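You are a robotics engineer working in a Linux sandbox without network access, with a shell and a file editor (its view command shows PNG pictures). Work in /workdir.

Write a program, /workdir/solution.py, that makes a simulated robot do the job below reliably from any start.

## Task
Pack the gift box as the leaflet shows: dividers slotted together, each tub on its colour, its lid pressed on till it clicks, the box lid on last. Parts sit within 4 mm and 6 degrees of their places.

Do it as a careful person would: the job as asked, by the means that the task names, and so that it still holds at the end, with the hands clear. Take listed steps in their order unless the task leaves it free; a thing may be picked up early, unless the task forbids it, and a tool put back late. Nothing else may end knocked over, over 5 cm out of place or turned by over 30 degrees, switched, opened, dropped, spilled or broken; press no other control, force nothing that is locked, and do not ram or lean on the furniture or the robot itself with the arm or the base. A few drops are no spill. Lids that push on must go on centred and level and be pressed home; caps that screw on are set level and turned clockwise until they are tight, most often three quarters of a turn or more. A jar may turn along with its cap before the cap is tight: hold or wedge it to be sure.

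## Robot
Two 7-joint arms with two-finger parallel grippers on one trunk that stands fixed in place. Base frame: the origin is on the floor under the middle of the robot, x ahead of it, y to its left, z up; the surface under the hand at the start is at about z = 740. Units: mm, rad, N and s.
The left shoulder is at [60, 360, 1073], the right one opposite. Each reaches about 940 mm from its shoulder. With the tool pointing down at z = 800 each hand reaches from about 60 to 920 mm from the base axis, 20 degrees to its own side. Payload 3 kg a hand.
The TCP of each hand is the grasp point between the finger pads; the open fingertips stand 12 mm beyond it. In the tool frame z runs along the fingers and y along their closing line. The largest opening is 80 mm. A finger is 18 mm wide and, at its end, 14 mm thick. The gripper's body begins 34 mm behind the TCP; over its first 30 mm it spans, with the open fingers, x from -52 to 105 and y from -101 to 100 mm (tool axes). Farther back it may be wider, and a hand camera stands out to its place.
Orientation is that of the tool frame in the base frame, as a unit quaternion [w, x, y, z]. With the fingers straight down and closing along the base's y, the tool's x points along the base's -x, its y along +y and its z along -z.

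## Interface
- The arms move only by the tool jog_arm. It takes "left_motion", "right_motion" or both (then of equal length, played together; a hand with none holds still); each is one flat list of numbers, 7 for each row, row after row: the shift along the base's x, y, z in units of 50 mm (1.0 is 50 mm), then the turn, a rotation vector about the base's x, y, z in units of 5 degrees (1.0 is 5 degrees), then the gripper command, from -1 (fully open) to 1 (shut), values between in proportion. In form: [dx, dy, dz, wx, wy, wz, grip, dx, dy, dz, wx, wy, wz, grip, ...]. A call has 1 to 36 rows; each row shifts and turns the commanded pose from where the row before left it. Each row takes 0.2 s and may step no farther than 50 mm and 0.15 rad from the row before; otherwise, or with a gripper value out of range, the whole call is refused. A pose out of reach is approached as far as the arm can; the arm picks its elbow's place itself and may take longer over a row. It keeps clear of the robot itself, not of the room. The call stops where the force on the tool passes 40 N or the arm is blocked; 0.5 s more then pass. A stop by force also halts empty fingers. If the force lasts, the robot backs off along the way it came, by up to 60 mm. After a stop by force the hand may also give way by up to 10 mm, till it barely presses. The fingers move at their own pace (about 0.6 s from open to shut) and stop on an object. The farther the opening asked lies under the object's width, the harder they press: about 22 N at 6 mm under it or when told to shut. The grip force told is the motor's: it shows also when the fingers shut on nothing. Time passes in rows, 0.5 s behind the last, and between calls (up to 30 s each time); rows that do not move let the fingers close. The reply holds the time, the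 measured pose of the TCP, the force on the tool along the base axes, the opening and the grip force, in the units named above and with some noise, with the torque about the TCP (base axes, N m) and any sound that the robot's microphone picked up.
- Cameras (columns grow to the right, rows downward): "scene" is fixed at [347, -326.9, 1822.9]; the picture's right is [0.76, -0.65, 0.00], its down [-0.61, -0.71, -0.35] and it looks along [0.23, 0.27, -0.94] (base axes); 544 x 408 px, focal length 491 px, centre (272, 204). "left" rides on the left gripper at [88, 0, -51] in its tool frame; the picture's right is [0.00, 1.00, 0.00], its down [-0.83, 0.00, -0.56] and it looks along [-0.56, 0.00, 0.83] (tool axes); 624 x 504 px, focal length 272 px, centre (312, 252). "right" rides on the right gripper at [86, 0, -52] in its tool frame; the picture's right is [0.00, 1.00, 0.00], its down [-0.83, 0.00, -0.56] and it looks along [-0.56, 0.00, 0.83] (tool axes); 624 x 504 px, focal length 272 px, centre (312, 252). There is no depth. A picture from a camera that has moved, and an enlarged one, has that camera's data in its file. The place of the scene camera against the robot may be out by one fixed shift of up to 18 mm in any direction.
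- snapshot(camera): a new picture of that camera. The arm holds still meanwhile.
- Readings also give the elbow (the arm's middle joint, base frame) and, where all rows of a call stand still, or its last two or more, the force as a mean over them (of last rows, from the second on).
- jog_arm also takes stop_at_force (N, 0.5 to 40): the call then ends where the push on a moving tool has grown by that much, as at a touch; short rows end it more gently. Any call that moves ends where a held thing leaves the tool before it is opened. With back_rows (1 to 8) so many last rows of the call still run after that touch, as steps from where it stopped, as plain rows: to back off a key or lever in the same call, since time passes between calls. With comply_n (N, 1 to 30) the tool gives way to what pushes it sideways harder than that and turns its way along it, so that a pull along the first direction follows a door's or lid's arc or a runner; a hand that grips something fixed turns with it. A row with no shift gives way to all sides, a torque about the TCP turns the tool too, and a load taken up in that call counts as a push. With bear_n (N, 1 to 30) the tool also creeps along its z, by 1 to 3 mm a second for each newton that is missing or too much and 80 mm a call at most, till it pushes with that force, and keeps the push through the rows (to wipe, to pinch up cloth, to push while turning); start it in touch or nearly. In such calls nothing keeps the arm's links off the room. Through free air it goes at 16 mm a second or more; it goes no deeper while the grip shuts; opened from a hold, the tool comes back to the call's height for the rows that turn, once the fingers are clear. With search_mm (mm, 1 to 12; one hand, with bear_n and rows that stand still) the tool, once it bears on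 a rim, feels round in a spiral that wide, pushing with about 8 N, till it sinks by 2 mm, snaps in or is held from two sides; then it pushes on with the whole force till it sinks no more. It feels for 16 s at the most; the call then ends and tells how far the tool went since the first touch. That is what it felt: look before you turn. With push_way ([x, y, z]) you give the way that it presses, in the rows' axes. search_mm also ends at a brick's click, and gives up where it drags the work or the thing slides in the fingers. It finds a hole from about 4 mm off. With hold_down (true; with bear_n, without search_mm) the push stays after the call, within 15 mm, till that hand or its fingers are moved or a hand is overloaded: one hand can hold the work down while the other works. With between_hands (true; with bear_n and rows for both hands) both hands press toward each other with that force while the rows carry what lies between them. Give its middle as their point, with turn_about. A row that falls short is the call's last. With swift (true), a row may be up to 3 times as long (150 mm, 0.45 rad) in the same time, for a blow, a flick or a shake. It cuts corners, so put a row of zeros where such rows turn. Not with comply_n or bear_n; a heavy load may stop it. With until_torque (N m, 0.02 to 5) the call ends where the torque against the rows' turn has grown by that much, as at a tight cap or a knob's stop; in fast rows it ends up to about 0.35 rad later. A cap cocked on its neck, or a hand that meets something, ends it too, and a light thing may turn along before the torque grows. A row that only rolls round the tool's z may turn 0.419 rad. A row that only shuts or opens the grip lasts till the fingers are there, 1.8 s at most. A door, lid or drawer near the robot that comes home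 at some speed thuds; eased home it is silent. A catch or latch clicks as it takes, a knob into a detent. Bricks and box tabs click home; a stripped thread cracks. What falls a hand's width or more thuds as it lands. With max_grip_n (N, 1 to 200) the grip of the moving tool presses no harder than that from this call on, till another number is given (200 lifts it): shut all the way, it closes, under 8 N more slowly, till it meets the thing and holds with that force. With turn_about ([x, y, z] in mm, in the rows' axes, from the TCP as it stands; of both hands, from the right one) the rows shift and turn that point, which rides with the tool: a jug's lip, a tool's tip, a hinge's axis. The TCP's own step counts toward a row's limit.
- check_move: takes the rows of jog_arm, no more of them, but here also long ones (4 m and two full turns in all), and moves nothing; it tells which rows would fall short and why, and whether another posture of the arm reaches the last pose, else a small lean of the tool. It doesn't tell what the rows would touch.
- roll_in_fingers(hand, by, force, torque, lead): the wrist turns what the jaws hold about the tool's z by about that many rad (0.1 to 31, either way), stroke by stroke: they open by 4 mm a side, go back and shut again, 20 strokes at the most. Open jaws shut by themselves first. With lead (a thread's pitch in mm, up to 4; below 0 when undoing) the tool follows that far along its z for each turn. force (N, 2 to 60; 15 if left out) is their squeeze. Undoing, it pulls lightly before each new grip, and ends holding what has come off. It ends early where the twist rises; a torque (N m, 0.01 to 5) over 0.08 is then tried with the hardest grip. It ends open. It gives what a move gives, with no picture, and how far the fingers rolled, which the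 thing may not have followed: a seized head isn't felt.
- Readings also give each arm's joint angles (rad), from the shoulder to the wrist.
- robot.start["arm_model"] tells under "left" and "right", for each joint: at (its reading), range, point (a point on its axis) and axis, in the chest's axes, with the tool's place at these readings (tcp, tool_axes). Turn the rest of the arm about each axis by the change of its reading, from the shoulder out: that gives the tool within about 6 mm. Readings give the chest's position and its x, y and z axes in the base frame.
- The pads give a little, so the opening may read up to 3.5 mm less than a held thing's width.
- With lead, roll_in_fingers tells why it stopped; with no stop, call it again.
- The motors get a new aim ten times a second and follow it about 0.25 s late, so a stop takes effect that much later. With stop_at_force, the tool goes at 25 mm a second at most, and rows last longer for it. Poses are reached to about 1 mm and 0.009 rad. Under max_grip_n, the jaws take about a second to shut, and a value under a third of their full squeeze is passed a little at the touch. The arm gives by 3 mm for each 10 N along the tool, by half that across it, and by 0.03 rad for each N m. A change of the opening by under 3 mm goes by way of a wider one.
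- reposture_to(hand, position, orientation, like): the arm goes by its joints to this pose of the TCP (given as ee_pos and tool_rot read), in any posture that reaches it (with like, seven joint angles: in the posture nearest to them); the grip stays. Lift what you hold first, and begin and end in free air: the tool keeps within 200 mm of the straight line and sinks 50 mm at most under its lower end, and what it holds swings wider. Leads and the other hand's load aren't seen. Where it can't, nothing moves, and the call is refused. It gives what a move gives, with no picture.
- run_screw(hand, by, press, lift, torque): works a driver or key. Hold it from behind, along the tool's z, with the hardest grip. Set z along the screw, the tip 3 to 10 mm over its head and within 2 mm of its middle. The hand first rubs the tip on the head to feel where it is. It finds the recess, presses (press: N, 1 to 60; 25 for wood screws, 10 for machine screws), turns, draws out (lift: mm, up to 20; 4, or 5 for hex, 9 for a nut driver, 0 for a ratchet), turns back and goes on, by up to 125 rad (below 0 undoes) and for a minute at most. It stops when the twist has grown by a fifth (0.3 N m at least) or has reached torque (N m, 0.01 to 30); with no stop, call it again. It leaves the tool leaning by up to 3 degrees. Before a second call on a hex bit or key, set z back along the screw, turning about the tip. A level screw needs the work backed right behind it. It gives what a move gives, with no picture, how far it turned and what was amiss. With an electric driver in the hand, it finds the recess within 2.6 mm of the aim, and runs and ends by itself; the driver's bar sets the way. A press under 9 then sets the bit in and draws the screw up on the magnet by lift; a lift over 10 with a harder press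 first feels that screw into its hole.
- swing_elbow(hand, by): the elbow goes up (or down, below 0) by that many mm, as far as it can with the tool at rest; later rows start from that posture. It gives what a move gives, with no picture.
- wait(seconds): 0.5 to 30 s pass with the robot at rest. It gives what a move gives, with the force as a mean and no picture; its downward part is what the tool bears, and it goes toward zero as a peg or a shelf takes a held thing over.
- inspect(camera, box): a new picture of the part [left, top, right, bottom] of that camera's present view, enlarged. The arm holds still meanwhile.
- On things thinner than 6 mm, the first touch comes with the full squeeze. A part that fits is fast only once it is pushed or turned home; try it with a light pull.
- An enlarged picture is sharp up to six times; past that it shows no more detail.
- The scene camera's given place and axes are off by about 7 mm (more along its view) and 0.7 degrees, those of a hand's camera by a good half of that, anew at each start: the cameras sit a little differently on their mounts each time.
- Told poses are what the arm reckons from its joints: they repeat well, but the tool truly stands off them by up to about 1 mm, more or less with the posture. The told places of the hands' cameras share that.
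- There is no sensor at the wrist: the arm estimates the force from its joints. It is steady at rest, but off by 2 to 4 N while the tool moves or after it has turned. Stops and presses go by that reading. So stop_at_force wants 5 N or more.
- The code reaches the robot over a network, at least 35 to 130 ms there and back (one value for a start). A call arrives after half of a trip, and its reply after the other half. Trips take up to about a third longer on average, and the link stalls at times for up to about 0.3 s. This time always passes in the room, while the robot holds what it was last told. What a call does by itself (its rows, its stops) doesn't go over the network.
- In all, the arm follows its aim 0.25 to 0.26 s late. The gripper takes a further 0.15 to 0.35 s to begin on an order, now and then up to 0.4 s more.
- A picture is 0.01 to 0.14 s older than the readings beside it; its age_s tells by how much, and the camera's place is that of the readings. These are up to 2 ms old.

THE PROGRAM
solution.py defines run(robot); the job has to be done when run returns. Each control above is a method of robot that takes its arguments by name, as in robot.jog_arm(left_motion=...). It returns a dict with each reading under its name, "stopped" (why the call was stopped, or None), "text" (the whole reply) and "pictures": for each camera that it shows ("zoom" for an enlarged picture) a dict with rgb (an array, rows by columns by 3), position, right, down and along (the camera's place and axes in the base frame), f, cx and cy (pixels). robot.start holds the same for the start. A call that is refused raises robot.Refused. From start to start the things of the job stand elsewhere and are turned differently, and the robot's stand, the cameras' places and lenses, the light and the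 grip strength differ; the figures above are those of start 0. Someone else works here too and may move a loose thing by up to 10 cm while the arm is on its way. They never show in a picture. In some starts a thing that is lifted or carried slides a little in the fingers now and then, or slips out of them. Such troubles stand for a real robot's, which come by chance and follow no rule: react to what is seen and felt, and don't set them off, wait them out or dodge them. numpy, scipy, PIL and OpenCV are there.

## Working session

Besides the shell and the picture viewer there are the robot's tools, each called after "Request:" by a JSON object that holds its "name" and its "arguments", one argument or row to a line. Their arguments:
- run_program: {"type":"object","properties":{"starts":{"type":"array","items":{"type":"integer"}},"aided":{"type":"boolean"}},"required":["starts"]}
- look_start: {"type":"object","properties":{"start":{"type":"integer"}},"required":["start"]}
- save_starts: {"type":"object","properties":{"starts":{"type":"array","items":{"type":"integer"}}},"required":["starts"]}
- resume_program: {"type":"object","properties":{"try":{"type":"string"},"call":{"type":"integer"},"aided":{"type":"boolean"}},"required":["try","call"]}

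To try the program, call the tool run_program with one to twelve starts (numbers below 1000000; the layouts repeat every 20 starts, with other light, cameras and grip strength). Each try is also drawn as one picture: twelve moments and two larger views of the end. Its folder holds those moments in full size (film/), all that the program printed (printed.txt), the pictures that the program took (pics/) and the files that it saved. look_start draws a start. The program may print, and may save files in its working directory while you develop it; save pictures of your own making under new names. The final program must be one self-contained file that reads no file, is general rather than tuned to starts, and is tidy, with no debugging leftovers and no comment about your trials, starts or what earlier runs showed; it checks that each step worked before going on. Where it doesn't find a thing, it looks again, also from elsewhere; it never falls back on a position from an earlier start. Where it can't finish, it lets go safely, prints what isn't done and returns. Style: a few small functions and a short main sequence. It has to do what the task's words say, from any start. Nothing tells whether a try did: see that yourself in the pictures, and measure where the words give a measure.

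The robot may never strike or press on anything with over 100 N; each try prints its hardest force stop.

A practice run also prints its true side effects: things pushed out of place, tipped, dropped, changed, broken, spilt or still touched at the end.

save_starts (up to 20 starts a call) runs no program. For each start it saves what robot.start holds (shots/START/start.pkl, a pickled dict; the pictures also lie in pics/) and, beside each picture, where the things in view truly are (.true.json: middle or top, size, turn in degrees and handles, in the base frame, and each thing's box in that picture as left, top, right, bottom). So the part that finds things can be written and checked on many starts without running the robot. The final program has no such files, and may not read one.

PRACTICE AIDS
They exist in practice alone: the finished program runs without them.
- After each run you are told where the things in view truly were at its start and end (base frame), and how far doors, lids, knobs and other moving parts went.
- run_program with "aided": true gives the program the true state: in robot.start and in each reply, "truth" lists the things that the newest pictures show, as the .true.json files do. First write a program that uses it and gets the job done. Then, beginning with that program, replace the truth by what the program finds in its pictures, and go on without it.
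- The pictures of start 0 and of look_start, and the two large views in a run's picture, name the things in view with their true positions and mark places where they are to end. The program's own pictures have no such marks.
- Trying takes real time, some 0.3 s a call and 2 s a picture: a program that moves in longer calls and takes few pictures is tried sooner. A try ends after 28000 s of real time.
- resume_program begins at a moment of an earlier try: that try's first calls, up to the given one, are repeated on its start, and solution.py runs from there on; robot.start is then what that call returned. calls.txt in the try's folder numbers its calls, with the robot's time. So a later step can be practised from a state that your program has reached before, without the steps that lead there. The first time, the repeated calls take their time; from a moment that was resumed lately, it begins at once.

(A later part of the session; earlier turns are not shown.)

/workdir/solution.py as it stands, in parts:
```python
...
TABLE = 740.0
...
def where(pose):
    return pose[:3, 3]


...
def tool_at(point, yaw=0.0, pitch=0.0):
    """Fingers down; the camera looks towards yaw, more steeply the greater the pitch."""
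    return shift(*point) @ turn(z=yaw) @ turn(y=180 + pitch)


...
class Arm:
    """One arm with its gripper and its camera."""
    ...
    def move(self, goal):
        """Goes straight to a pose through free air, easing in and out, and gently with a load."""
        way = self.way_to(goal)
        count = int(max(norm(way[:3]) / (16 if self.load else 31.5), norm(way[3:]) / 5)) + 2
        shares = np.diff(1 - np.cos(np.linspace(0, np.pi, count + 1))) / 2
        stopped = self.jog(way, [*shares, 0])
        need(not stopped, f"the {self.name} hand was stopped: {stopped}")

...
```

View /workdir/view/b.png

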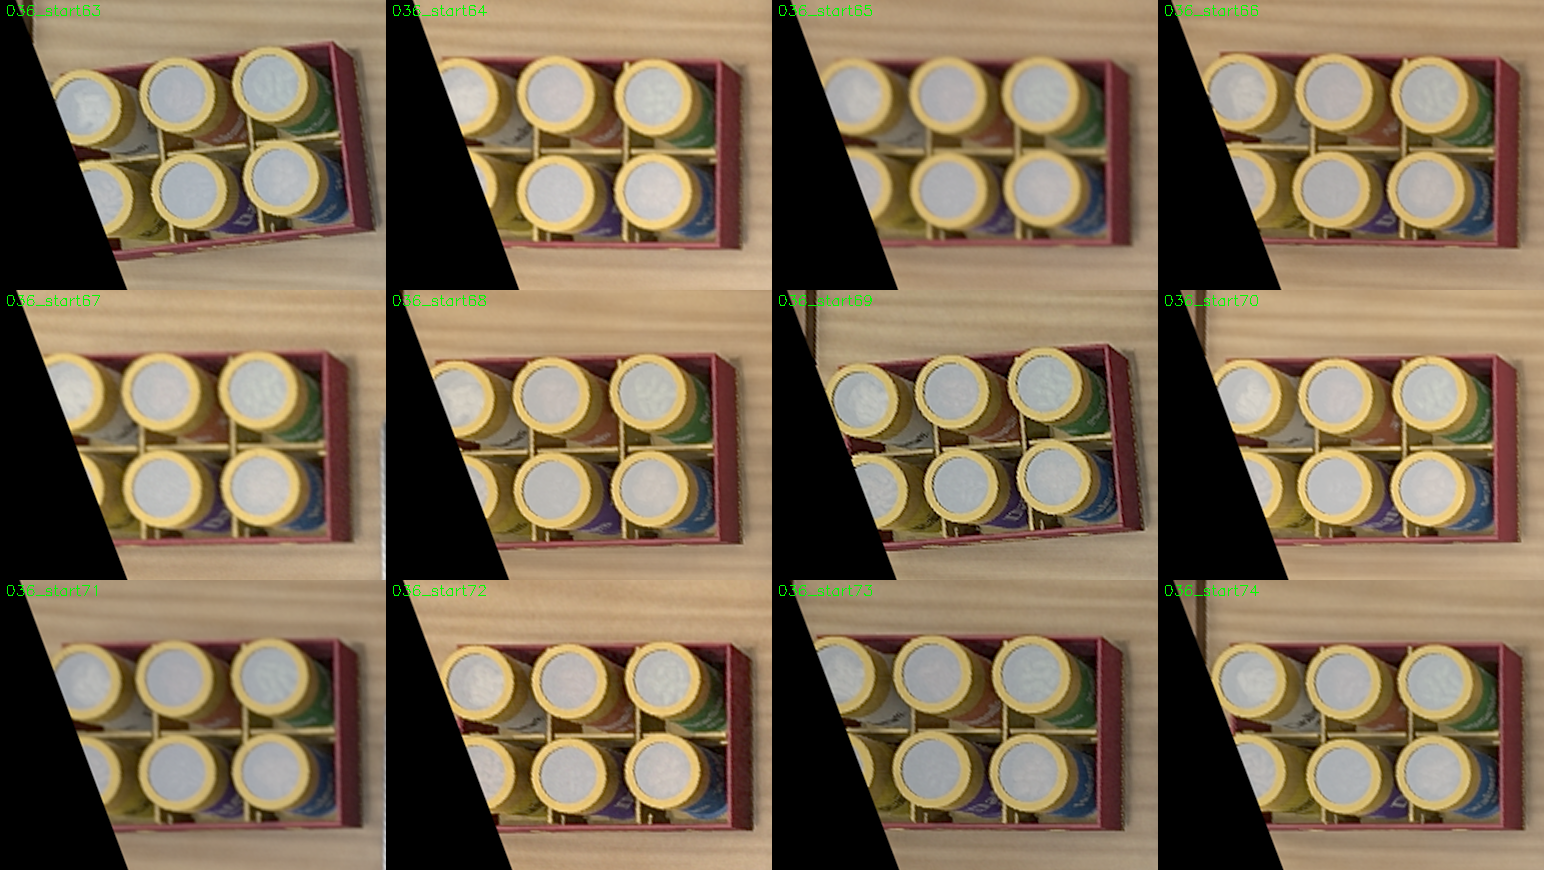

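View /workdir/view/a.png

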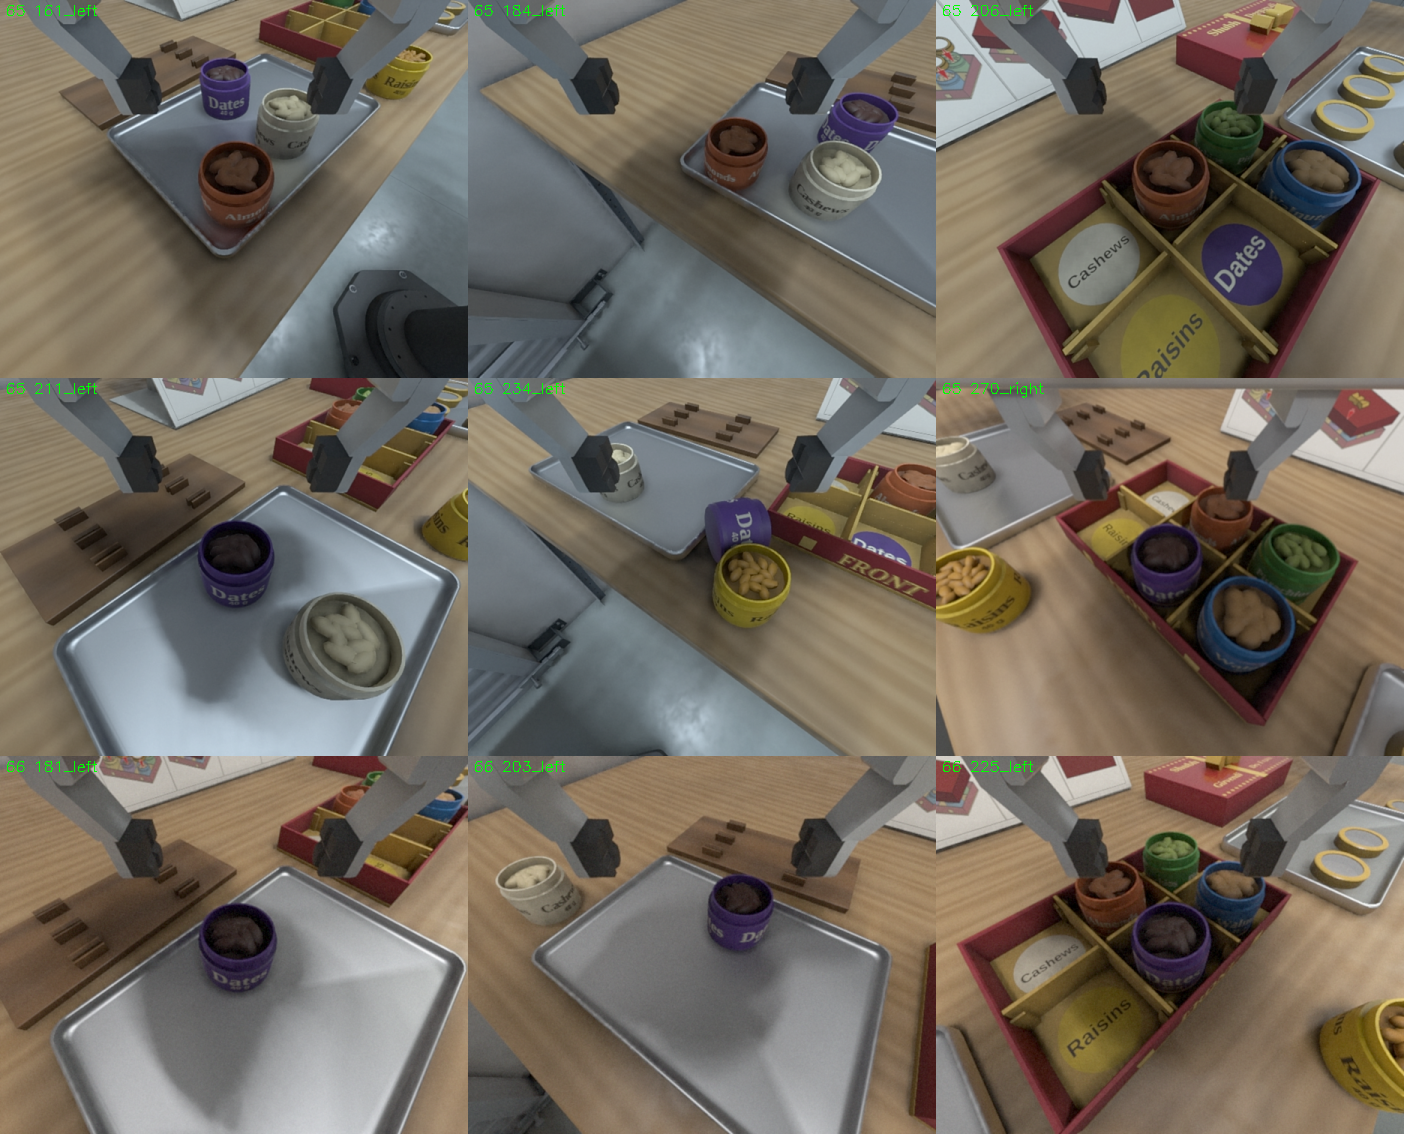

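```bash
cd /workdir && cat dev/fin.py && cat dev/wrap.py && cp solution.py final_036.py && md5sum solution.py runs/036_start63/solution.py && for s in 63 64 65 66 67 68 69 70 71 72 73 74; do echo -n "$s: "; grep snapshot runs/036_start$s/calls.txt | tail -7 | awk '{printf "%s ",$1}'; echo; done
```

```text
# fin.py RUN... : true offsets of the packed parts in the box's frame, from the last truth of each, and insertion tries
import sys,glob,pickle,re,numpy as np
np.set_printoptions(precision=1,suppress=True,linewidth=200)
CELL={'cashew':(34,68),'almond':(34,0),'pistachio':(34,-68),'raisin':(-34,68),'date':(-34,0),'walnut':(-34,-68)}
for a in sys.argv[1:]:
  for d in sorted(glob.glob(f'/workdir/runs/{a}_*')):
    C=pickle.load(open(d+'/calls.pkl','rb')); L=open(d+'/log.txt').read(); E={}; lids={}
    for c in C:
        T=c[2].get('truth') or []; b=[t for t in T if t['name']=='gift box']
        if not b: continue
        b=b[0]; h=np.radians(b['yaw']+90); R=np.array([[np.cos(h),np.sin(h)],[-np.sin(h),np.cos(h)]])
        for t in T:
            p=R@(np.array(t['centre'][:2])-b['centre'][:2]); n=t['name']
            if n.endswith(' tub'): E[n[:4]]=(np.linalg.norm(p-CELL[n[:-4]]),t['centre'][2]-765,t['tilt'])
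            elif n=='gift box lid': E['top']=(np.linalg.norm(p),t['centre'][2]-783,t['tilt'])
            elif 'divider' in n and t['centre'][2]<775 and abs(p[1])<60 and abs(p[0])<30: E[n[0]+str(int(round(p[1]/34)))]=(np.linalg.norm(p-(0,34*round(p[1]/34))),t['centre'][2]-757,t['tilt'])
            elif n=='tub lid' and abs(p[1])<100 and abs(p[0])<70: k=min(CELL,key=lambda k:np.linalg.norm(p-CELL[k])); E['L'+k[:3]]=(np.linalg.norm(p-CELL[k]),t['centre'][2]-784,t['tilt'])
    tries=[(m.split()[0],m.count('fit as_held')) for m in L.split('\n== ')[1:]]
    ex=[f'{k}:{n}' for k,n in tries if n>(k!='confirm')]
    v=np.array(list(E.values())) if E else np.zeros((1,3))
    print(d.split('/')[-1],len(E),'worst',np.abs(v).max(0),max(E,key=lambda k:E[k][0]) if E else '',*ex)


# ================================================================ DEV ONLY
import pickle as _pk, time as _tm, sys as _sys, traceback as _tb
np.set_printoptions(precision=1, suppress=True, linewidth=200)
_LOG = open('log.txt', 'w'); _CALLS = []; _STATE = {'truth': None, 'pic': 0, 'quiet': 0, 'fits': []}
def _log(*a): print(*a, file=_LOG, flush=True)
class _Rec:
    def __init__(s, r):
        s.r = r; s.start = r.start; s.Refused = r.Refused; _CALLS.append(('start', {}, s.pack(r.start)))
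    def pack(s, rep):
        rep = dict(rep)
        rep['pictures'] = {k: {**v, 'rgb': cv2.imencode('.png', v['rgb'], [cv2.IMWRITE_PNG_COMPRESSION, 1])[1]} for k, v in (rep.get('pictures') or {}).items()}
        return rep
    def __getattr__(s, n):
        def call(**kw):
            rep = getattr(s.r, n)(**kw); _CALLS.append((n, kw, s.pack(rep)))
            if rep.get('truth'):
                _STATE['truth'] = rep['truth']
            if n in ('snapshot', 'inspect'): _STATE['pic'] = len(_CALLS) - 1; _log(f'  #{len(_CALLS)-1} {n} {kw}')
            elif n != 'check_move':
                h = 'left' if 'left_motion' in kw or kw.get('hand') == 'left' else 'right'
                heard = [l for l in rep['text'].split('\n') if 'heard' in l]
                if len(kw) > 1 and ('max_grip_n' not in kw or kw['max_grip_n'] == 200 and kw[h + '_motion'][6] == 1) or rep['stopped'] or heard or _VERB:
                    _log(f'  #{len(_CALLS)-1} t={rep["t"]} {h}', rep[h + '_ee_pos'], 'F', rep[h + '_contact_force'], 'w', rep[h + '_gripper_width'], {k: v for k, v in kw.items() if 'motion' not in k and n == 'jog_arm'} or n, (rep['stopped'] or '')[20:70], *heard)
            return rep
        return call
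_VERB = False; _STOP = 0
def _truth_err(shape, pose):
    if getattr(shape, 'frame', None) is not None: pose = pose @ inv(shape.frame); shape = shape.orig
    nm = {'box': 'gift box', 'box lid': 'gift box lid'}.get(shape.name, shape.name)
    c = apply(pose, (0, 0, {'box lid': 27.5}.get(shape.name, shape.size[2] / 2)))
    ts = [t for t in _STATE['truth'] or [] if t['name'] == nm]
    if not ts: return ''
    t = min(ts, key=lambda t: np.linalg.norm(c - t['centre']))
    dy = (heading(pose) - t['yaw'] - (90 if 'box' in nm else 0) + 90) % 180 - 90
    return f'err {c - t["centre"]} ' + ('' if shape.rounding else f'dyaw {dy:.1f} ') + f'ttilt {t["tilt"]}'
_FITS = []
_sf = Shape.seen_from
def _sf2(self, frame):
    s = _sf(self, frame); object.__setattr__(s, 'frame', frame); object.__setattr__(s, 'orig', self); return s
Shape.seen_from = _sf2
_look = Arm.picture
def _l(self):
    v = _look(self); v.n = _STATE['pic']; return v
Arm.picture = _l
def _wrapfit(f):
    def g(views, shape, pose, freedom, *doubt):
        t0 = _tm.process_time()
        p, m = f(views, shape, pose, freedom, *doubt)
        who = _sys._getframe(1).f_code.co_name
        ret = p, m
        if getattr(shape, 'frame', None) is not None: pose, p, shape = pose @ inv(shape.frame), p @ inv(shape.frame), shape.orig
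        if who not in ('find', '<genexpr>', '<listcomp>', 'standing', 'refit', 'fit_freely'):
            _log(f'    fit {who} {shape.name} m={m:.2f} at', where(p), f'h={heading(p):.1f} tilt={tilt(p):.1f} moved', where(np.linalg.inv(pose) @ p), _truth_err(shape, p), f'{_tm.process_time()-t0:.1f}s')
            _FITS.append(dict(who=who, views=[(v.n, cv2.imencode('.png', v.clear.astype(np.uint8))[1]) for v in views], shape=shape.name, pose=pose, freedom=freedom, doubt=doubt[:1], p=p.copy(), m=m))
        return ret
    return g
fit, refit = _wrapfit(fit), _wrapfit(refit)
_REPLAY = False
_find = find
def find(view, shape, *a, **k):
    r = _find(view, shape, *a, **k)
    if r: _log(f'    find {shape.name}', *[np.r_[where(p)[:2], heading(p)].round() for p in r])
    return r
_persist = persist
def persist(bench, action, *d):
    if _STOP and sum(isinstance(p, Part) for p in bench.packed) >= _STOP and action is not confirm: return False
    if _ONLY and action.__name__ not in _ONLY: return True
    _log('==', action.__name__, *[x if isinstance(x, str) else getattr(x, 'name', '') for x in d], f'call {len(_CALLS)-1}')
    if _ONLY and action is confirm and not bench.packed: return True
    return _persist(bench, action, *d)
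_need = need
def need(c, t):
    if not c: _log('!! SETBACK', t)
    _need(c, t)
_pick = pick
def pick(part, pose):
    _log('    pick', part.shape.name, where(pose), f'yaw {heading(pose):.0f} lean {180-tilt(part.tool):.1f}'); return _pick(part, pose)
_nudge = nudge
def nudge(part, pose):
    _log('!! NUDGE', where(pose)); return _nudge(part, pose)
_settle = Arm.settle
def _s(self, goal):
    n = len(_CALLS); _settle(self, goal); _log(f'    settle x{len(_CALLS)-n}', np.array2string(self.way_to(goal), precision=2), 'goal', where(goal))
Arm.settle = _s
_cal = calibrate
def calibrate(bench, arm):
    _cal(bench, arm); _log('    mount', *where(arm.mount).round(2), *Rotation.from_matrix(arm.mount[:3, :3]).as_rotvec(degrees=True).round(3), 'box', where(bench.box), f'{heading(bench.box):.2f}', _truth_err(BOX, bench.box))
def _tr(shape):
    nm = {'box lid': 'gift box lid'}.get(shape.name, shape.name)
    return [(t['centre'], t['tilt']) for t in _STATE['truth'] or [] if t['name'] == nm and (t['tilt'] > 2 or shape is not LID)]
_search = search
def search(bench, arm, shape, others):
    t0 = _tm.process_time(); r = _search(bench, arm, shape, others)
    _log('    search', shape.name, *[np.r_[where(p @ shape.middle), tilt(p)].round() for p in r[:4]], 'truth', _tr(shape), f'{_tm.process_time()-t0:.0f}s'); return r
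_examine = examine
def examine(arm, shape, pose):
    p, m = _examine(arm, shape, pose); _FITS.append(dict(who='exam', shape=shape.name, pose=pose, p=p, m=m, n=_STATE['pic'])); _log('    examine', shape.name, where(p @ shape.middle), f'tilt {tilt(p):.0f} m={m:.2f}', 'truth', _tr(shape)); return p, m
_hold = best_hold
def best_hold(parts, pose, obstacles, failed):
    part, h, p = _hold(parts, pose, obstacles, failed); g = p @ h.tool
    _log('    hold', 'usual' if h.tool is part.tool else f'other {angle(h.tool, part.tool):.0f}', f'lean {180-tilt(g):.0f} yaw {heading(g @ turn(y=180)):.0f} open {h.opening:.0f} room {room_for(h, p, obstacles, 9):.1f}'); return part, h, p
_DROP = 0; _DROPPED = []; _KINDS = ()
_place = place; _TIMES = 1; _ONLY = None
def place(bench, part):
    rng = np.random.default_rng(int(abs(where(bench.box)[0]) * 1000) + len(_CALLS)); arm = part.arm
    if _sys._getframe(1).f_code.co_name == 'pack' and _DROPPED.count(len(bench.packed)) < _TIMES and rng.random() < _DROP and any(k in part.shape.name for k in _KINDS):
        _DROPPED.append(len(bench.packed))
        way = arm.way_to(shift(z=part.sag) @ bench.box @ part.seat @ shift(*part.lookout) @ part.tool)
        n = int(max(norm(way[:3]) / rng.choice([16, 16, 31]), norm(way[3:]) / 5)) + 2
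        sh = np.diff(1 - np.cos(np.linspace(0, np.pi, n + 1))) / 2; k = int(rng.random() ** 1.5 * n)
        rows = [[*x * way[:3] / 50, *x * way[3:] / 5, 1 if i < k else 1 - (part.width + 8) / 40] for i, x in enumerate([*sh, 0, 0, 0][:k + 6])]
        arm.reply = arm.robot.jog_arm(**{arm.name + '_motion': [float(x) for r in rows[:36] for x in r]}); arm.fingers(0); arm.fingers(0)
        _log('!! DROP', part.shape.name, k, n, _tr(part.shape)); raise Setback('test drop')
    return _place(bench, part)
_run = run
def run(robot):
    t0 = _tm.time()
    try: _run(_Rec(robot))
    except Exception: _log(_tb.format_exc()); raise
    finally:
        _log('real', round(_tm.time() - t0), 'calls', len(_CALLS))
        if not _REPLAY: _pk.dump(_CALLS, open('calls.pkl', 'wb')); _pk.dump(_FITS, open('fits.pkl', 'wb'))
d146ccd52b7b390159e4ab632e97f9e9  solution.py
d146ccd52b7b390159e4ab632e97f9e9  runs/036_start63/solution.py
63: 325 327 329 336 337 346 347 
64: 353 356 358 365 366 375 376 
65: 391 393 395 402 403 412 413 
66: 350 353 355 362 363 372 373 
67: 328 331 333 340 341 351 352 
68: 346 349 351 358 359 368 369 
69: 324 326 328 335 336 345 346 
70: 327 329 331 338 339 348 349 
71: 341 343 345 352 353 362 363 
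72: 331 334 336 343 344 353 354 
73: 326 329 331 338 339 348 349 
74: 333 335 337 344 345 354 355 
```

```bash
cd /workdir && cat > dev/probe.py <<'E'


def run(robot):
    CELL={'cashew':(34,68),'almond':(34,0),'pistachio':(34,-68),'raisin':(-34,68),'date':(-34,0),'walnut':(-34,-68)}
    class R:
        start = dict(robot.start, pictures={'right': robot.snapshot(camera='right')['pictures']['right']})
        jog_arm = robot.jog_arm
    arm = Arm(R, 'right', -1); E = {}
    p = where(arm.pose)
    for dx, dy in ((60, 340), (60, 270)):
        arm.move(tool_at((p[0] + dx, p[1] + dy, TABLE + 200), 0, 25))
        T = robot.snapshot(camera='right')['truth']
        b = [t for t in T if t['name'] == 'gift box'][0]; h = np.radians(b['yaw'] + 90)
        M = np.array([[np.cos(h), np.sin(h)], [-np.sin(h), np.cos(h)]])
        for t in T:
            q = M @ (np.array(t['centre'][:2]) - b['centre'][:2]); n = t['name']; z = t['centre'][2]
            if n.endswith(' tub'): E[n] = (norm(q - CELL[n[:-4]]), z - 765, t['tilt'], 0)
            elif 'divider' in n: E[n + str(round(q[1] / 34))] = (norm(q - (0, 34 * round(q[1] / 34))), z - 757, t['tilt'], (t['yaw'] - b['yaw'] + 45) % 90 - 45)
            elif n == 'tub lid':
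                k = min(CELL, key=lambda k: norm(q - CELL[k])); E['lid ' + k] = (norm(q - CELL[k]), z - 784, t['tilt'], 0)
    v = np.abs(np.array(list(E.values())))
    print('MEASURED', len(E), 'parts; worst offset, height, tilt, yaw:', v.max(0).round(1), max(E, key=lambda k: E[k][0]))
E
cat src/*.py dev/probe.py > solution.py
```

```text
(no output)
```

Request:
{"name": "resume_program", "arguments": {
  "try": "036_start66",
  "call": 353,
  "aided": true
}}

```text
start 66: the program ran to its end; ended at 678 s after 5 calls; force stops 1, the hardest at 40 N; side effects: none; picture: runs/037_start66/film.png
truly, at the start (base frame, mm): gift box middle [610.0, -107.0, 755.0], turned -91.0 degrees; long divider middle [758.0, 184.0, 761.0], turned -86.0 degrees; short divider middle [724.0, 181.0, 761.0], turned -86.0 degrees; short divider middle [690.0, 178.0, 761.0], turned -86.0 degrees; cashew tub middle [525.0, 318.0, 761.0], turned 134.0 degrees; almond tub middle [479.0, -17.0, 761.0], turned 113.0 degrees; pistachio tub middle [603.0, 226.0, 765.0], turned -50.0 degrees; raisin tub middle [444.0, -139.0, 761.0], turned -56.0 degrees; date tub middle [603.0, 150.0, 765.0], turned -10.0 degrees; walnut tub middle [506.0, 79.0, 765.0], turned 6.0 degrees; gift box lid middle [759.0, -420.0, 767.0], turned -87.0 degrees; tub lid middle [603.0, -314.0, 750.0], turned 90.0 degrees; tub lid middle [603.0, -390.0, 750.0], turned 90.0 degrees; tub lid middle [603.0, -466.0, 750.0], turned 90.0 degrees; tub lid middle [523.0, -314.0, 750.0], turned 90.0 degrees; tub lid middle [523.0, -390.0, 750.0], turned 90.0 degrees
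truly, at the end (base frame, mm): gift box middle [611.0, -106.0, 755.0], turned -91.0 degrees; long divider middle [611.0, -106.0, 757.0], turned -91.0 degrees; short divider middle [612.0, -72.0, 757.0], turned -1.0 degrees; short divider middle [611.0, -140.0, 757.0], turned -1.0 degrees; cashew tub middle [645.0, -38.0, 765.0], turned 130.0 degrees; almond tub middle [645.0, -106.0, 765.0], turned 111.0 degrees; pistachio tub middle [643.0, -174.0, 765.0], turned -51.0 degrees; raisin tub middle [578.0, -37.0, 765.0], turned -57.0 degrees; date tub middle [576.0, -104.0, 765.0], turned -12.0 degrees; walnut tub middle [576.0, -172.0, 765.0], turned 4.0 degrees; gift box lid middle [759.0, -420.0, 767.0], turned -87.0 degrees; tub lid middle [645.0, -38.0, 784.0], turned 89.0 degrees; tub lid middle [576.0, -172.0, 784.0], turned 99.0 degrees; tub lid middle [576.0, -104.0, 784.0], turned 90.0 degrees; tub lid middle [578.0, -37.0, 784.0], turned 85.0 degrees; tub lid middle [643.0, -174.0, 784.0], turned 85.0 degrees
MEASURED 14 parts; worst offset, height, tilt, yaw: [1.7 0.  0.  0. ] date tub
```

Request:
{"name": "resume_program", "arguments": {
  "try": "036_start63",
  "call": 327,
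  "aided": true
}}

```text
start 63: the program ran to its end; ended at 603 s after 5 calls; force stops 0; side effects: none; picture: runs/038_start63/film.png
truly, at the start (base frame, mm): gift box middle [655.0, -80.0, 755.0], turned -83.0 degrees; long divider middle [817.0, 200.0, 761.0], turned -90.0 degrees; short divider middle [783.0, 200.0, 761.0], turned -90.0 degrees; short divider middle [749.0, 200.0, 761.0], turned -90.0 degrees; cashew tub middle [570.0, 242.0, 765.0], turned 20.0 degrees; almond tub middle [682.0, 176.0, 765.0], turned -161.0 degrees; pistachio tub middle [677.0, 264.0, 765.0], turned -72.0 degrees; raisin tub middle [590.0, 102.0, 765.0], turned -29.0 degrees; date tub middle [523.0, -35.0, 761.0], turned 103.0 degrees; walnut tub middle [647.0, 364.0, 761.0], turned 153.0 degrees; gift box lid middle [834.0, -367.0, 767.0], turned -97.0 degrees; tub lid middle [653.0, -264.0, 750.0], turned 90.0 degrees; tub lid middle [653.0, -340.0, 750.0], turned 90.0 degrees; tub lid middle [653.0, -416.0, 750.0], turned 90.0 degrees; tub lid middle [573.0, -264.0, 750.0], turned 90.0 degrees; tub lid middle [573.0, -340.0, 750.0], turned 90.0 degrees
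truly, at the end (base frame, mm): gift box middle [655.0, -81.0, 755.0], turned -83.0 degrees; long divider middle [655.0, -81.0, 757.0], turned -83.0 degrees; short divider middle [659.0, -116.0, 757.0], turned 7.0 degrees; short divider middle [652.0, -47.0, 757.0], turned 7.0 degrees; cashew tub middle [680.0, -9.0, 765.0], turned 26.0 degrees; almond tub middle [689.0, -77.0, 765.0], turned -154.0 degrees; pistachio tub middle [697.0, -144.0, 765.0], turned -65.0 degrees; raisin tub middle [614.0, -18.0, 765.0], turned -22.0 degrees; date tub middle [620.0, -86.0, 765.0], turned 111.0 degrees; walnut tub middle [629.0, -153.0, 765.0], turned 160.0 degrees; gift box lid middle [834.0, -367.0, 767.0], turned -97.0 degrees; tub lid middle [614.0, -18.0, 784.0], turned 97.0 degrees; tub lid middle [697.0, -144.0, 784.0], turned 107.0 degrees; tub lid middle [620.0, -86.0, 784.0], turned 97.0 degrees; tub lid middle [680.0, -9.0, 784.0], turned 97.0 degrees; tub lid middle [629.0, -153.0, 784.0], turned 107.0 degrees
MEASURED 14 parts; worst offset, height, tilt, yaw: [1.5 0.  0.  0. ] date tub
```

Request:
{"name": "resume_program", "arguments": {
  "try": "036_start64",
  "call": 356,
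  "aided": true
}}

```text
start 64: the program ran to its end; ended at 655 s after 5 calls; force stops 0; side effects: none; picture: runs/039_start64/film.png
truly, at the start (base frame, mm): gift box middle [528.0, -70.0, 755.0], turned -90.0 degrees; long divider middle [658.0, 208.0, 761.0], turned -86.0 degrees; short divider middle [624.0, 205.0, 761.0], turned -86.0 degrees; short divider middle [591.0, 203.0, 761.0], turned -86.0 degrees; cashew tub middle [398.0, -106.0, 761.0], turned -153.0 degrees; pistachio tub middle [466.0, 363.0, 761.0], turned 27.0 degrees; raisin tub middle [495.0, 223.0, 765.0], turned -4.0 degrees; date tub middle [509.0, 120.0, 765.0], turned 141.0 degrees; walnut tub middle [424.0, 107.0, 765.0], turned -125.0 degrees; gift box lid middle [650.0, -346.0, 767.0], turned -86.0 degrees; tub lid middle [503.0, -264.0, 750.0], turned 90.0 degrees; tub lid middle [503.0, -340.0, 750.0], turned 90.0 degrees; tub lid middle [493.0, -415.0, 750.0], turned 12.0 degrees; tub lid middle [423.0, -264.0, 750.0], turned 90.0 degrees; tub lid middle [423.0, -340.0, 750.0], turned 90.0 degrees; tub lid middle [469.0, -580.0, 746.0], turned -150.0 degrees
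truly, at the end (base frame, mm): gift box middle [528.0, -73.0, 755.0], turned -90.0 degrees; long divider middle [528.0, -73.0, 757.0], turned -90.0 degrees; short divider middle [528.0, -39.0, 757.0], turned 0.0 degrees; short divider middle [529.0, -107.0, 757.0], turned -1.0 degrees; cashew tub middle [562.0, -4.0, 765.0], turned -154.0 degrees; almond tub middle [563.0, -73.0, 765.0], turned -36.0 degrees; pistachio tub middle [562.0, -142.0, 765.0], turned 26.0 degrees; raisin tub middle [497.0, -3.0, 765.0], turned -5.0 degrees; date tub middle [492.0, -73.0, 765.0], turned 141.0 degrees; walnut tub middle [494.0, -142.0, 765.0], turned -125.0 degrees; gift box lid middle [650.0, -346.0, 767.0], turned -86.0 degrees; tub lid middle [562.0, -4.0, 784.0], turned 90.0 degrees; tub lid middle [494.0, -142.0, 784.0], turned 100.0 degrees; tub lid middle [562.0, -142.0, 784.0], turned 1.0 degrees; tub lid middle [497.0, -3.0, 784.0], turned 90.0 degrees; tub lid middle [563.0, -73.0, 784.0], turned 99.0 degrees
MEASURED 14 parts; worst offset, height, tilt, yaw: [3.6 0.  0.  1. ] raisin tub
```

Request:
{"name": "resume_program", "arguments": {
  "try": "036_start65",
  "call": 393,
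  "aided": true
}}

```text
start 65: the program ran to its end; ended at 784 s after 5 calls; force stops 0; side effects: none; picture: runs/040_start65/film.png
truly, at the start (base frame, mm): gift box middle [628.0, -20.0, 755.0], turned -90.0 degrees; long divider middle [759.0, 267.0, 761.0], turned -86.0 degrees; short divider middle [725.0, 265.0, 761.0], turned -86.0 degrees; short divider middle [691.0, 262.0, 761.0], turned -86.0 degrees; cashew tub middle [523.0, 250.0, 765.0], turned -90.0 degrees; almond tub middle [507.0, 330.0, 765.0], turned 137.0 degrees; pistachio tub middle [610.0, 402.0, 761.0], turned 165.0 degrees; raisin tub middle [490.0, 72.0, 761.0], turned 104.0 degrees; date tub middle [603.0, 250.0, 765.0], turned -10.0 degrees; walnut tub middle [493.0, 417.0, 761.0], turned -168.0 degrees; gift box lid middle [750.0, -303.0, 767.0], turned -89.0 degrees; tub lid middle [603.0, -214.0, 750.0], turned 90.0 degrees; tub lid middle [603.0, -290.0, 750.0], turned 90.0 degrees; tub lid middle [603.0, -366.0, 750.0], turned 90.0 degrees; tub lid middle [523.0, -214.0, 750.0], turned 90.0 degrees; tub lid middle [523.0, -290.0, 750.0], turned 90.0 degrees
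truly, at the end (base frame, mm): gift box middle [628.0, -20.0, 755.0], turned -90.0 degrees; long divider middle [628.0, -20.0, 757.0], turned -90.0 degrees; short divider middle [628.0, 14.0, 757.0], turned 0.0 degrees; short divider middle [628.0, -54.0, 757.0], turned 0.0 degrees; cashew tub middle [663.0, 49.0, 765.0], turned -90.0 degrees; almond tub middle [663.0, -20.0, 765.0], turned 136.0 degrees; pistachio tub middle [663.0, -87.0, 765.0], turned 165.0 degrees; raisin tub middle [596.0, 49.0, 765.0], turned 107.0 degrees; date tub middle [594.0, -20.0, 765.0], turned 75.0 degrees; walnut tub middle [595.0, -88.0, 765.0], turned -164.0 degrees; gift box lid middle [750.0, -303.0, 767.0], turned -89.0 degrees; tub lid middle [596.0, 49.0, 784.0], turned 91.0 degrees; tub lid middle [663.0, -87.0, 784.0], turned 100.0 degrees; tub lid middle [594.0, -20.0, 784.0], turned 90.0 degrees; tub lid middle [663.0, 49.0, 784.0], turned 85.0 degrees; tub lid middle [595.0, -88.0, 784.0], turned 95.0 degrees
MEASURED 14 parts; worst offset, height, tilt, yaw: [2.2 0.  0.  0. ] raisin tub
```

Request:
{"name": "resume_program", "arguments": {
  "try": "036_start67",
  "call": 331,
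  "aided": true
}}

```text
start 67: the program ran to its end; ended at 615 s after 5 calls; force stops 0; side effects: none; picture: runs/041_start67/film.png
truly, at the start (base frame, mm): gift box middle [671.0, -32.0, 755.0], turned -90.0 degrees; long divider middle [821.0, 275.0, 761.0], turned -89.0 degrees; short divider middle [787.0, 275.0, 761.0], turned -89.0 degrees; short divider middle [753.0, 275.0, 761.0], turned -89.0 degrees; cashew tub middle [570.0, 302.0, 765.0], turned 79.0 degrees; almond tub middle [551.0, 64.0, 761.0], turned 8.0 degrees; pistachio tub middle [653.0, 326.0, 765.0], turned -50.0 degrees; raisin tub middle [573.0, 174.0, 765.0], turned -30.0 degrees; date tub middle [664.0, 185.0, 765.0], turned -147.0 degrees; walnut tub middle [664.0, 418.0, 761.0], turned -119.0 degrees; gift box lid middle [836.0, -343.0, 767.0], turned -102.0 degrees; tub lid middle [653.0, -214.0, 750.0], turned 90.0 degrees; tub lid middle [653.0, -290.0, 750.0], turned 90.0 degrees; tub lid middle [653.0, -366.0, 750.0], turned 90.0 degrees; tub lid middle [573.0, -214.0, 750.0], turned 90.0 degrees; tub lid middle [573.0, -290.0, 750.0], turned 90.0 degrees
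truly, at the end (base frame, mm): gift box middle [670.0, -33.0, 755.0], turned -90.0 degrees; long divider middle [670.0, -33.0, 757.0], turned -90.0 degrees; short divider middle [670.0, -67.0, 757.0], turned 0.0 degrees; short divider middle [669.0, 1.0, 757.0], turned 0.0 degrees; cashew tub middle [704.0, 35.0, 765.0], turned 79.0 degrees; almond tub middle [704.0, -33.0, 765.0], turned 8.0 degrees; pistachio tub middle [704.0, -102.0, 765.0], turned -50.0 degrees; raisin tub middle [636.0, 36.0, 765.0], turned -30.0 degrees; date tub middle [635.0, -33.0, 765.0], turned -144.0 degrees; walnut tub middle [636.0, -102.0, 765.0], turned -118.0 degrees; gift box lid middle [836.0, -343.0, 767.0], turned -102.0 degrees; tub lid middle [704.0, 35.0, 784.0], turned 91.0 degrees; tub lid middle [704.0, -102.0, 784.0], turned 100.0 degrees; tub lid middle [635.0, -33.0, 784.0], turned 90.0 degrees; tub lid middle [636.0, 36.0, 784.0], turned 90.0 degrees; tub lid middle [636.0, -102.0, 784.0], turned 100.0 degrees
MEASURED 14 parts; worst offset, height, tilt, yaw: [1. 0. 0. 0.] short divider1
```

Request:
{"name": "resume_program", "arguments": {
  "try": "036_start68",
  "call": 349,
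  "aided": true
}}

```text
start 68: the program ran to its end; ended at 664 s after 5 calls; force stops 0; side effects: none; picture: runs/042_start68/film.png
truly, at the start (base frame, mm): gift box middle [631.0, -27.0, 755.0], turned -89.0 degrees; long divider middle [767.0, 250.0, 761.0], turned -90.0 degrees; short divider middle [733.0, 250.0, 761.0], turned -90.0 degrees; short divider middle [699.0, 250.0, 761.0], turned -90.0 degrees; cashew tub middle [501.0, 282.0, 765.0], turned 38.0 degrees; almond tub middle [547.0, 168.0, 765.0], turned 26.0 degrees; pistachio tub middle [611.0, 411.0, 761.0], turned -104.0 degrees; raisin tub middle [490.0, 16.0, 761.0], turned 147.0 degrees; date tub middle [607.0, 267.0, 765.0], turned -94.0 degrees; walnut tub middle [507.0, 413.0, 761.0], turned -3.0 degrees; gift box lid middle [792.0, -332.0, 767.0], turned -71.0 degrees; tub lid middle [603.0, -198.0, 750.0], turned -53.0 degrees; tub lid middle [603.0, -290.0, 750.0], turned 90.0 degrees; tub lid middle [603.0, -366.0, 750.0], turned 90.0 degrees; tub lid middle [523.0, -214.0, 750.0], turned 90.0 degrees; tub lid middle [523.0, -290.0, 750.0], turned 90.0 degrees
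truly, at the end (base frame, mm): gift box middle [631.0, -28.0, 755.0], turned -89.0 degrees; long divider middle [631.0, -28.0, 757.0], turned -89.0 degrees; short divider middle [630.0, 6.0, 757.0], turned 1.0 degrees; short divider middle [631.0, -62.0, 757.0], turned 1.0 degrees; cashew tub middle [662.0, 40.0, 765.0], turned 39.0 degrees; almond tub middle [664.0, -27.0, 765.0], turned 27.0 degrees; pistachio tub middle [666.0, -96.0, 765.0], turned -103.0 degrees; raisin tub middle [595.0, 38.0, 765.0], turned 148.0 degrees; date tub middle [597.0, -28.0, 765.0], turned -93.0 degrees; walnut tub middle [598.0, -97.0, 765.0], turned -2.0 degrees; gift box lid middle [792.0, -332.0, 767.0], turned -71.0 degrees; tub lid middle [595.0, 38.0, 784.0], turned -67.0 degrees; tub lid middle [666.0, -96.0, 784.0], turned 102.0 degrees; tub lid middle [597.0, -28.0, 784.0], turned 91.0 degrees; tub lid middle [662.0, 40.0, 784.0], turned 91.0 degrees; tub lid middle [664.0, -27.0, 784.0], turned 111.0 degrees
MEASURED 14 parts; worst offset, height, tilt, yaw: [1.9 0.  0.  0. ] cashew tub
```

Request:
{"name": "resume_program", "arguments": {
  "try": "036_start69",
  "call": 326,
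  "aided": true
}}

```text
start 69: the program ran to its end; ended at 618 s after 5 calls; force stops 0; side effects: none; picture: runs/043_start69/film.png
truly, at the start (base frame, mm): gift box middle [660.0, -22.0, 755.0], turned -85.0 degrees; long divider middle [817.0, 250.0, 761.0], turned -90.0 degrees; short divider middle [783.0, 250.0, 761.0], turned -90.0 degrees; short divider middle [749.0, 250.0, 761.0], turned -90.0 degrees; cashew tub middle [573.0, 250.0, 765.0], turned -90.0 degrees; almond tub middle [653.0, 174.0, 765.0], turned -70.0 degrees; pistachio tub middle [594.0, 321.0, 765.0], turned -14.0 degrees; raisin tub middle [573.0, 174.0, 765.0], turned -30.0 degrees; date tub middle [532.0, 8.0, 761.0], turned -17.0 degrees; walnut tub middle [692.0, 410.0, 761.0], turned -160.0 degrees; gift box lid middle [815.0, -289.0, 767.0], turned -90.0 degrees; tub lid middle [653.0, -214.0, 750.0], turned 93.0 degrees; tub lid middle [657.0, -290.0, 750.0], turned 93.0 degrees; tub lid middle [662.0, -366.0, 750.0], turned 93.0 degrees; tub lid middle [573.0, -219.0, 750.0], turned 93.0 degrees; tub lid middle [577.0, -295.0, 750.0], turned 93.0 degrees
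truly, at the end (base frame, mm): gift box middle [660.0, -25.0, 755.0], turned -85.0 degrees; long divider middle [660.0, -25.0, 757.0], turned -85.0 degrees; short divider middle [657.0, 9.0, 757.0], turned 5.0 degrees; short divider middle [662.0, -59.0, 757.0], turned 5.0 degrees; cashew tub middle [688.0, 46.0, 765.0], turned -85.0 degrees; almond tub middle [694.0, -21.0, 765.0], turned -67.0 degrees; pistachio tub middle [700.0, -90.0, 765.0], turned -5.0 degrees; raisin tub middle [621.0, 39.0, 765.0], turned -26.0 degrees; date tub middle [626.0, -28.0, 765.0], turned -12.0 degrees; walnut tub middle [632.0, -96.0, 765.0], turned -155.0 degrees; gift box lid middle [815.0, -289.0, 767.0], turned -90.0 degrees; tub lid middle [621.0, 39.0, 784.0], turned 94.0 degrees; tub lid middle [700.0, -90.0, 784.0], turned 103.0 degrees; tub lid middle [688.0, 46.0, 784.0], turned 93.0 degrees; tub lid middle [626.0, -28.0, 784.0], turned 94.0 degrees; tub lid middle [632.0, -96.0, 784.0], turned 103.0 degrees
MEASURED 14 parts; worst offset, height, tilt, yaw: [1.1 0.  0.  0. ] raisin tub
```

Request:
{"name": "resume_program", "arguments": {
  "try": "036_start70",
  "call": 329,
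  "aided": true
}}

```text
start 70: the program ran to its end; ended at 623 s after 5 calls; force stops 0; side effects: none; picture: runs/044_start70/film.png
truly, at the start (base frame, mm): gift box middle [619.0, -21.0, 755.0], turned -89.0 degrees; long divider middle [767.0, 250.0, 761.0], turned -90.0 degrees; short divider middle [733.0, 250.0, 761.0], turned -90.0 degrees; short divider middle [699.0, 250.0, 761.0], turned -90.0 degrees; cashew tub middle [497.0, 254.0, 765.0], turned -106.0 degrees; almond tub middle [493.0, 416.0, 761.0], turned 10.0 degrees; pistachio tub middle [585.0, 320.0, 765.0], turned -49.0 degrees; raisin tub middle [507.0, 168.0, 765.0], turned -29.0 degrees; date tub middle [481.0, 31.0, 761.0], turned -166.0 degrees; walnut tub middle [676.0, 483.0, 761.0], turned -94.0 degrees; gift box lid middle [786.0, -340.0, 767.0], turned -90.0 degrees; tub lid middle [603.0, -214.0, 750.0], turned 90.0 degrees; tub lid middle [603.0, -290.0, 750.0], turned 90.0 degrees; tub lid middle [603.0, -366.0, 750.0], turned 90.0 degrees; tub lid middle [523.0, -214.0, 750.0], turned 90.0 degrees; tub lid middle [523.0, -290.0, 750.0], turned 90.0 degrees
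truly, at the end (base frame, mm): gift box middle [619.0, -19.0, 755.0], turned -89.0 degrees; long divider middle [619.0, -19.0, 757.0], turned -89.0 degrees; short divider middle [619.0, 16.0, 757.0], turned 0.0 degrees; short divider middle [620.0, -52.0, 757.0], turned 1.0 degrees; cashew tub middle [652.0, 50.0, 765.0], turned -107.0 degrees; almond tub middle [652.0, -18.0, 765.0], turned 10.0 degrees; pistachio tub middle [654.0, -87.0, 765.0], turned -49.0 degrees; raisin tub middle [585.0, 49.0, 765.0], turned -30.0 degrees; date tub middle [586.0, -17.0, 765.0], turned -165.0 degrees; walnut tub middle [585.0, -86.0, 765.0], turned -93.0 degrees; gift box lid middle [786.0, -340.0, 767.0], turned -90.0 degrees; tub lid middle [652.0, 50.0, 784.0], turned 91.0 degrees; tub lid middle [654.0, -87.0, 784.0], turned 101.0 degrees; tub lid middle [586.0, -17.0, 784.0], turned 91.0 degrees; tub lid middle [585.0, 49.0, 784.0], turned 91.0 degrees; tub lid middle [585.0, -86.0, 784.0], turned 96.0 degrees
MEASURED 14 parts; worst offset, height, tilt, yaw: [2.8 0.  0.  1. ] date tub
```

Request:
{"name": "resume_program", "arguments": {
  "try": "036_start71",
  "call": 343,
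  "aided": true
}}

```text
start 71: the program ran to its end; ended at 646 s after 5 calls; force stops 0; side effects: none; picture: runs/045_start71/film.png
truly, at the start (base frame, mm): gift box middle [566.0, -87.0, 755.0], turned -88.0 degrees; long divider middle [720.0, 229.0, 761.0], turned -93.0 degrees; short divider middle [686.0, 231.0, 761.0], turned -93.0 degrees; short divider middle [652.0, 233.0, 761.0], turned -93.0 degrees; cashew tub middle [436.0, 16.0, 761.0], turned -113.0 degrees; almond tub middle [553.0, 124.0, 765.0], turned -70.0 degrees; pistachio tub middle [552.0, 362.0, 761.0], turned 137.0 degrees; raisin tub middle [473.0, 124.0, 765.0], turned -30.0 degrees; date tub middle [483.0, 226.0, 765.0], turned 60.0 degrees; walnut tub middle [426.0, 363.0, 761.0], turned -156.0 degrees; gift box lid middle [723.0, -358.0, 767.0], turned -82.0 degrees; tub lid middle [553.0, -264.0, 750.0], turned 90.0 degrees; tub lid middle [553.0, -340.0, 750.0], turned 90.0 degrees; tub lid middle [553.0, -416.0, 750.0], turned 90.0 degrees; tub lid middle [473.0, -264.0, 750.0], turned 90.0 degrees; tub lid middle [473.0, -340.0, 750.0], turned 90.0 degrees
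truly, at the end (base frame, mm): gift box middle [567.0, -87.0, 755.0], turned -88.0 degrees; long divider middle [568.0, -88.0, 757.0], turned -88.0 degrees; short divider middle [567.0, -53.0, 757.0], turned 2.0 degrees; short divider middle [569.0, -121.0, 757.0], turned 2.0 degrees; cashew tub middle [599.0, -20.0, 765.0], turned -111.0 degrees; almond tub middle [601.0, -86.0, 765.0], turned -96.0 degrees; pistachio tub middle [603.0, -154.0, 765.0], turned 138.0 degrees; raisin tub middle [532.0, -20.0, 765.0], turned -29.0 degrees; date tub middle [534.0, -89.0, 765.0], turned 61.0 degrees; walnut tub middle [535.0, -156.0, 765.0], turned -154.0 degrees; gift box lid middle [723.0, -358.0, 767.0], turned -82.0 degrees; tub lid middle [532.0, -20.0, 784.0], turned 92.0 degrees; tub lid middle [535.0, -156.0, 784.0], turned 101.0 degrees; tub lid middle [534.0, -89.0, 784.0], turned 92.0 degrees; tub lid middle [599.0, -20.0, 784.0], turned 87.0 degrees; tub lid middle [603.0, -154.0, 784.0], turned 102.0 degrees
MEASURED 14 parts; worst offset, height, tilt, yaw: [2.2 0.  0.  0. ] cashew tub
```

Request:
{"name": "resume_program", "arguments": {
  "try": "036_start72",
  "call": 334,
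  "aided": true
}}

```text
start 72: the program ran to its end; ended at 641 s after 5 calls; force stops 0; side effects: none; picture: runs/046_start72/film.png
truly, at the start (base frame, mm): gift box middle [528.0, -20.0, 755.0], turned -90.0 degrees; long divider middle [659.0, 286.0, 761.0], turned -91.0 degrees; short divider middle [625.0, 287.0, 761.0], turned -91.0 degrees; short divider middle [591.0, 287.0, 761.0], turned -91.0 degrees; cashew tub middle [399.0, 233.0, 765.0], turned -87.0 degrees; almond tub middle [388.0, 54.0, 761.0], turned -63.0 degrees; pistachio tub middle [486.0, 319.0, 765.0], turned 67.0 degrees; raisin tub middle [385.0, -41.0, 761.0], turned -162.0 degrees; date tub middle [479.0, 238.0, 765.0], turned -7.0 degrees; walnut tub middle [530.0, 487.0, 761.0], turned 140.0 degrees; gift box lid middle [685.0, -305.0, 767.0], turned -78.0 degrees; tub lid middle [512.0, -210.0, 750.0], turned 90.0 degrees; tub lid middle [512.0, -286.0, 750.0], turned 90.0 degrees; tub lid middle [509.0, -379.0, 750.0], turned 77.0 degrees; tub lid middle [432.0, -210.0, 750.0], turned 90.0 degrees; tub lid middle [432.0, -286.0, 750.0], turned 90.0 degrees
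truly, at the end (base frame, mm): gift box middle [529.0, -21.0, 755.0], turned -90.0 degrees; long divider middle [529.0, -21.0, 757.0], turned -90.0 degrees; short divider middle [530.0, 14.0, 757.0], turned 0.0 degrees; short divider middle [530.0, -55.0, 757.0], turned 0.0 degrees; cashew tub middle [563.0, 47.0, 765.0], turned -86.0 degrees; almond tub middle [563.0, -20.0, 765.0], turned -63.0 degrees; pistachio tub middle [565.0, -89.0, 765.0], turned 66.0 degrees; raisin tub middle [496.0, 47.0, 765.0], turned -162.0 degrees; date tub middle [495.0, -20.0, 765.0], turned -6.0 degrees; walnut tub middle [498.0, -88.0, 765.0], turned 139.0 degrees; gift box lid middle [685.0, -305.0, 767.0], turned -78.0 degrees; tub lid middle [495.0, -20.0, 784.0], turned 91.0 degrees; tub lid middle [565.0, -89.0, 784.0], turned 99.0 degrees; tub lid middle [496.0, 47.0, 784.0], turned 57.0 degrees; tub lid middle [563.0, 47.0, 784.0], turned 90.0 degrees; tub lid middle [498.0, -88.0, 784.0], turned 100.0 degrees
MEASURED 14 parts; worst offset, height, tilt, yaw: [3.2 0.  0.  0. ] walnut tub
```

Request:
{"name": "resume_program", "arguments": {
  "try": "036_start73",
  "call": 329,
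  "aided": true
}}

```text
start 73: the program ran to its end; ended at 612 s after 5 calls; force stops 0; side effects: none; picture: runs/047_start73/film.png
truly, at the start (base frame, mm): gift box middle [578.0, -70.0, 755.0], turned -90.0 degrees; long divider middle [717.0, 200.0, 761.0], turned -90.0 degrees; short divider middle [683.0, 200.0, 761.0], turned -90.0 degrees; short divider middle [649.0, 200.0, 761.0], turned -90.0 degrees; cashew tub middle [490.0, 194.0, 765.0], turned -90.0 degrees; almond tub middle [437.0, -149.0, 761.0], turned 53.0 degrees; pistachio tub middle [574.0, 223.0, 765.0], turned 26.0 degrees; raisin tub middle [491.0, 118.0, 765.0], turned -30.0 degrees; date tub middle [458.0, -8.0, 761.0], turned 87.0 degrees; walnut tub middle [490.0, 368.0, 761.0], turned 116.0 degrees; gift box lid middle [708.0, -367.0, 767.0], turned -92.0 degrees; tub lid middle [555.0, -261.0, 750.0], turned 92.0 degrees; tub lid middle [557.0, -337.0, 750.0], turned 92.0 degrees; tub lid middle [560.0, -413.0, 750.0], turned 92.0 degrees; tub lid middle [475.0, -264.0, 750.0], turned 92.0 degrees; tub lid middle [477.0, -340.0, 750.0], turned 92.0 degrees
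truly, at the end (base frame, mm): gift box middle [578.0, -70.0, 755.0], turned -90.0 degrees; long divider middle [578.0, -70.0, 757.0], turned -90.0 degrees; short divider middle [579.0, -36.0, 757.0], turned 0.0 degrees; short divider middle [578.0, -104.0, 757.0], turned 0.0 degrees; cashew tub middle [611.0, -2.0, 765.0], turned -90.0 degrees; almond tub middle [612.0, -70.0, 765.0], turned 53.0 degrees; pistachio tub middle [612.0, -139.0, 765.0], turned 25.0 degrees; raisin tub middle [546.0, -1.0, 765.0], turned -30.0 degrees; date tub middle [546.0, -69.0, 765.0], turned 87.0 degrees; walnut tub middle [543.0, -137.0, 765.0], turned 116.0 degrees; gift box lid middle [708.0, -367.0, 767.0], turned -92.0 degrees; tub lid middle [546.0, -1.0, 784.0], turned 88.0 degrees; tub lid middle [612.0, -139.0, 784.0], turned 97.0 degrees; tub lid middle [611.0, -2.0, 784.0], turned 88.0 degrees; tub lid middle [546.0, -69.0, 784.0], turned 87.0 degrees; tub lid middle [543.0, -137.0, 784.0], turned 97.0 degrees
MEASURED 14 parts; worst offset, height, tilt, yaw: [2.2 0.  0.  0. ] raisin tub
```

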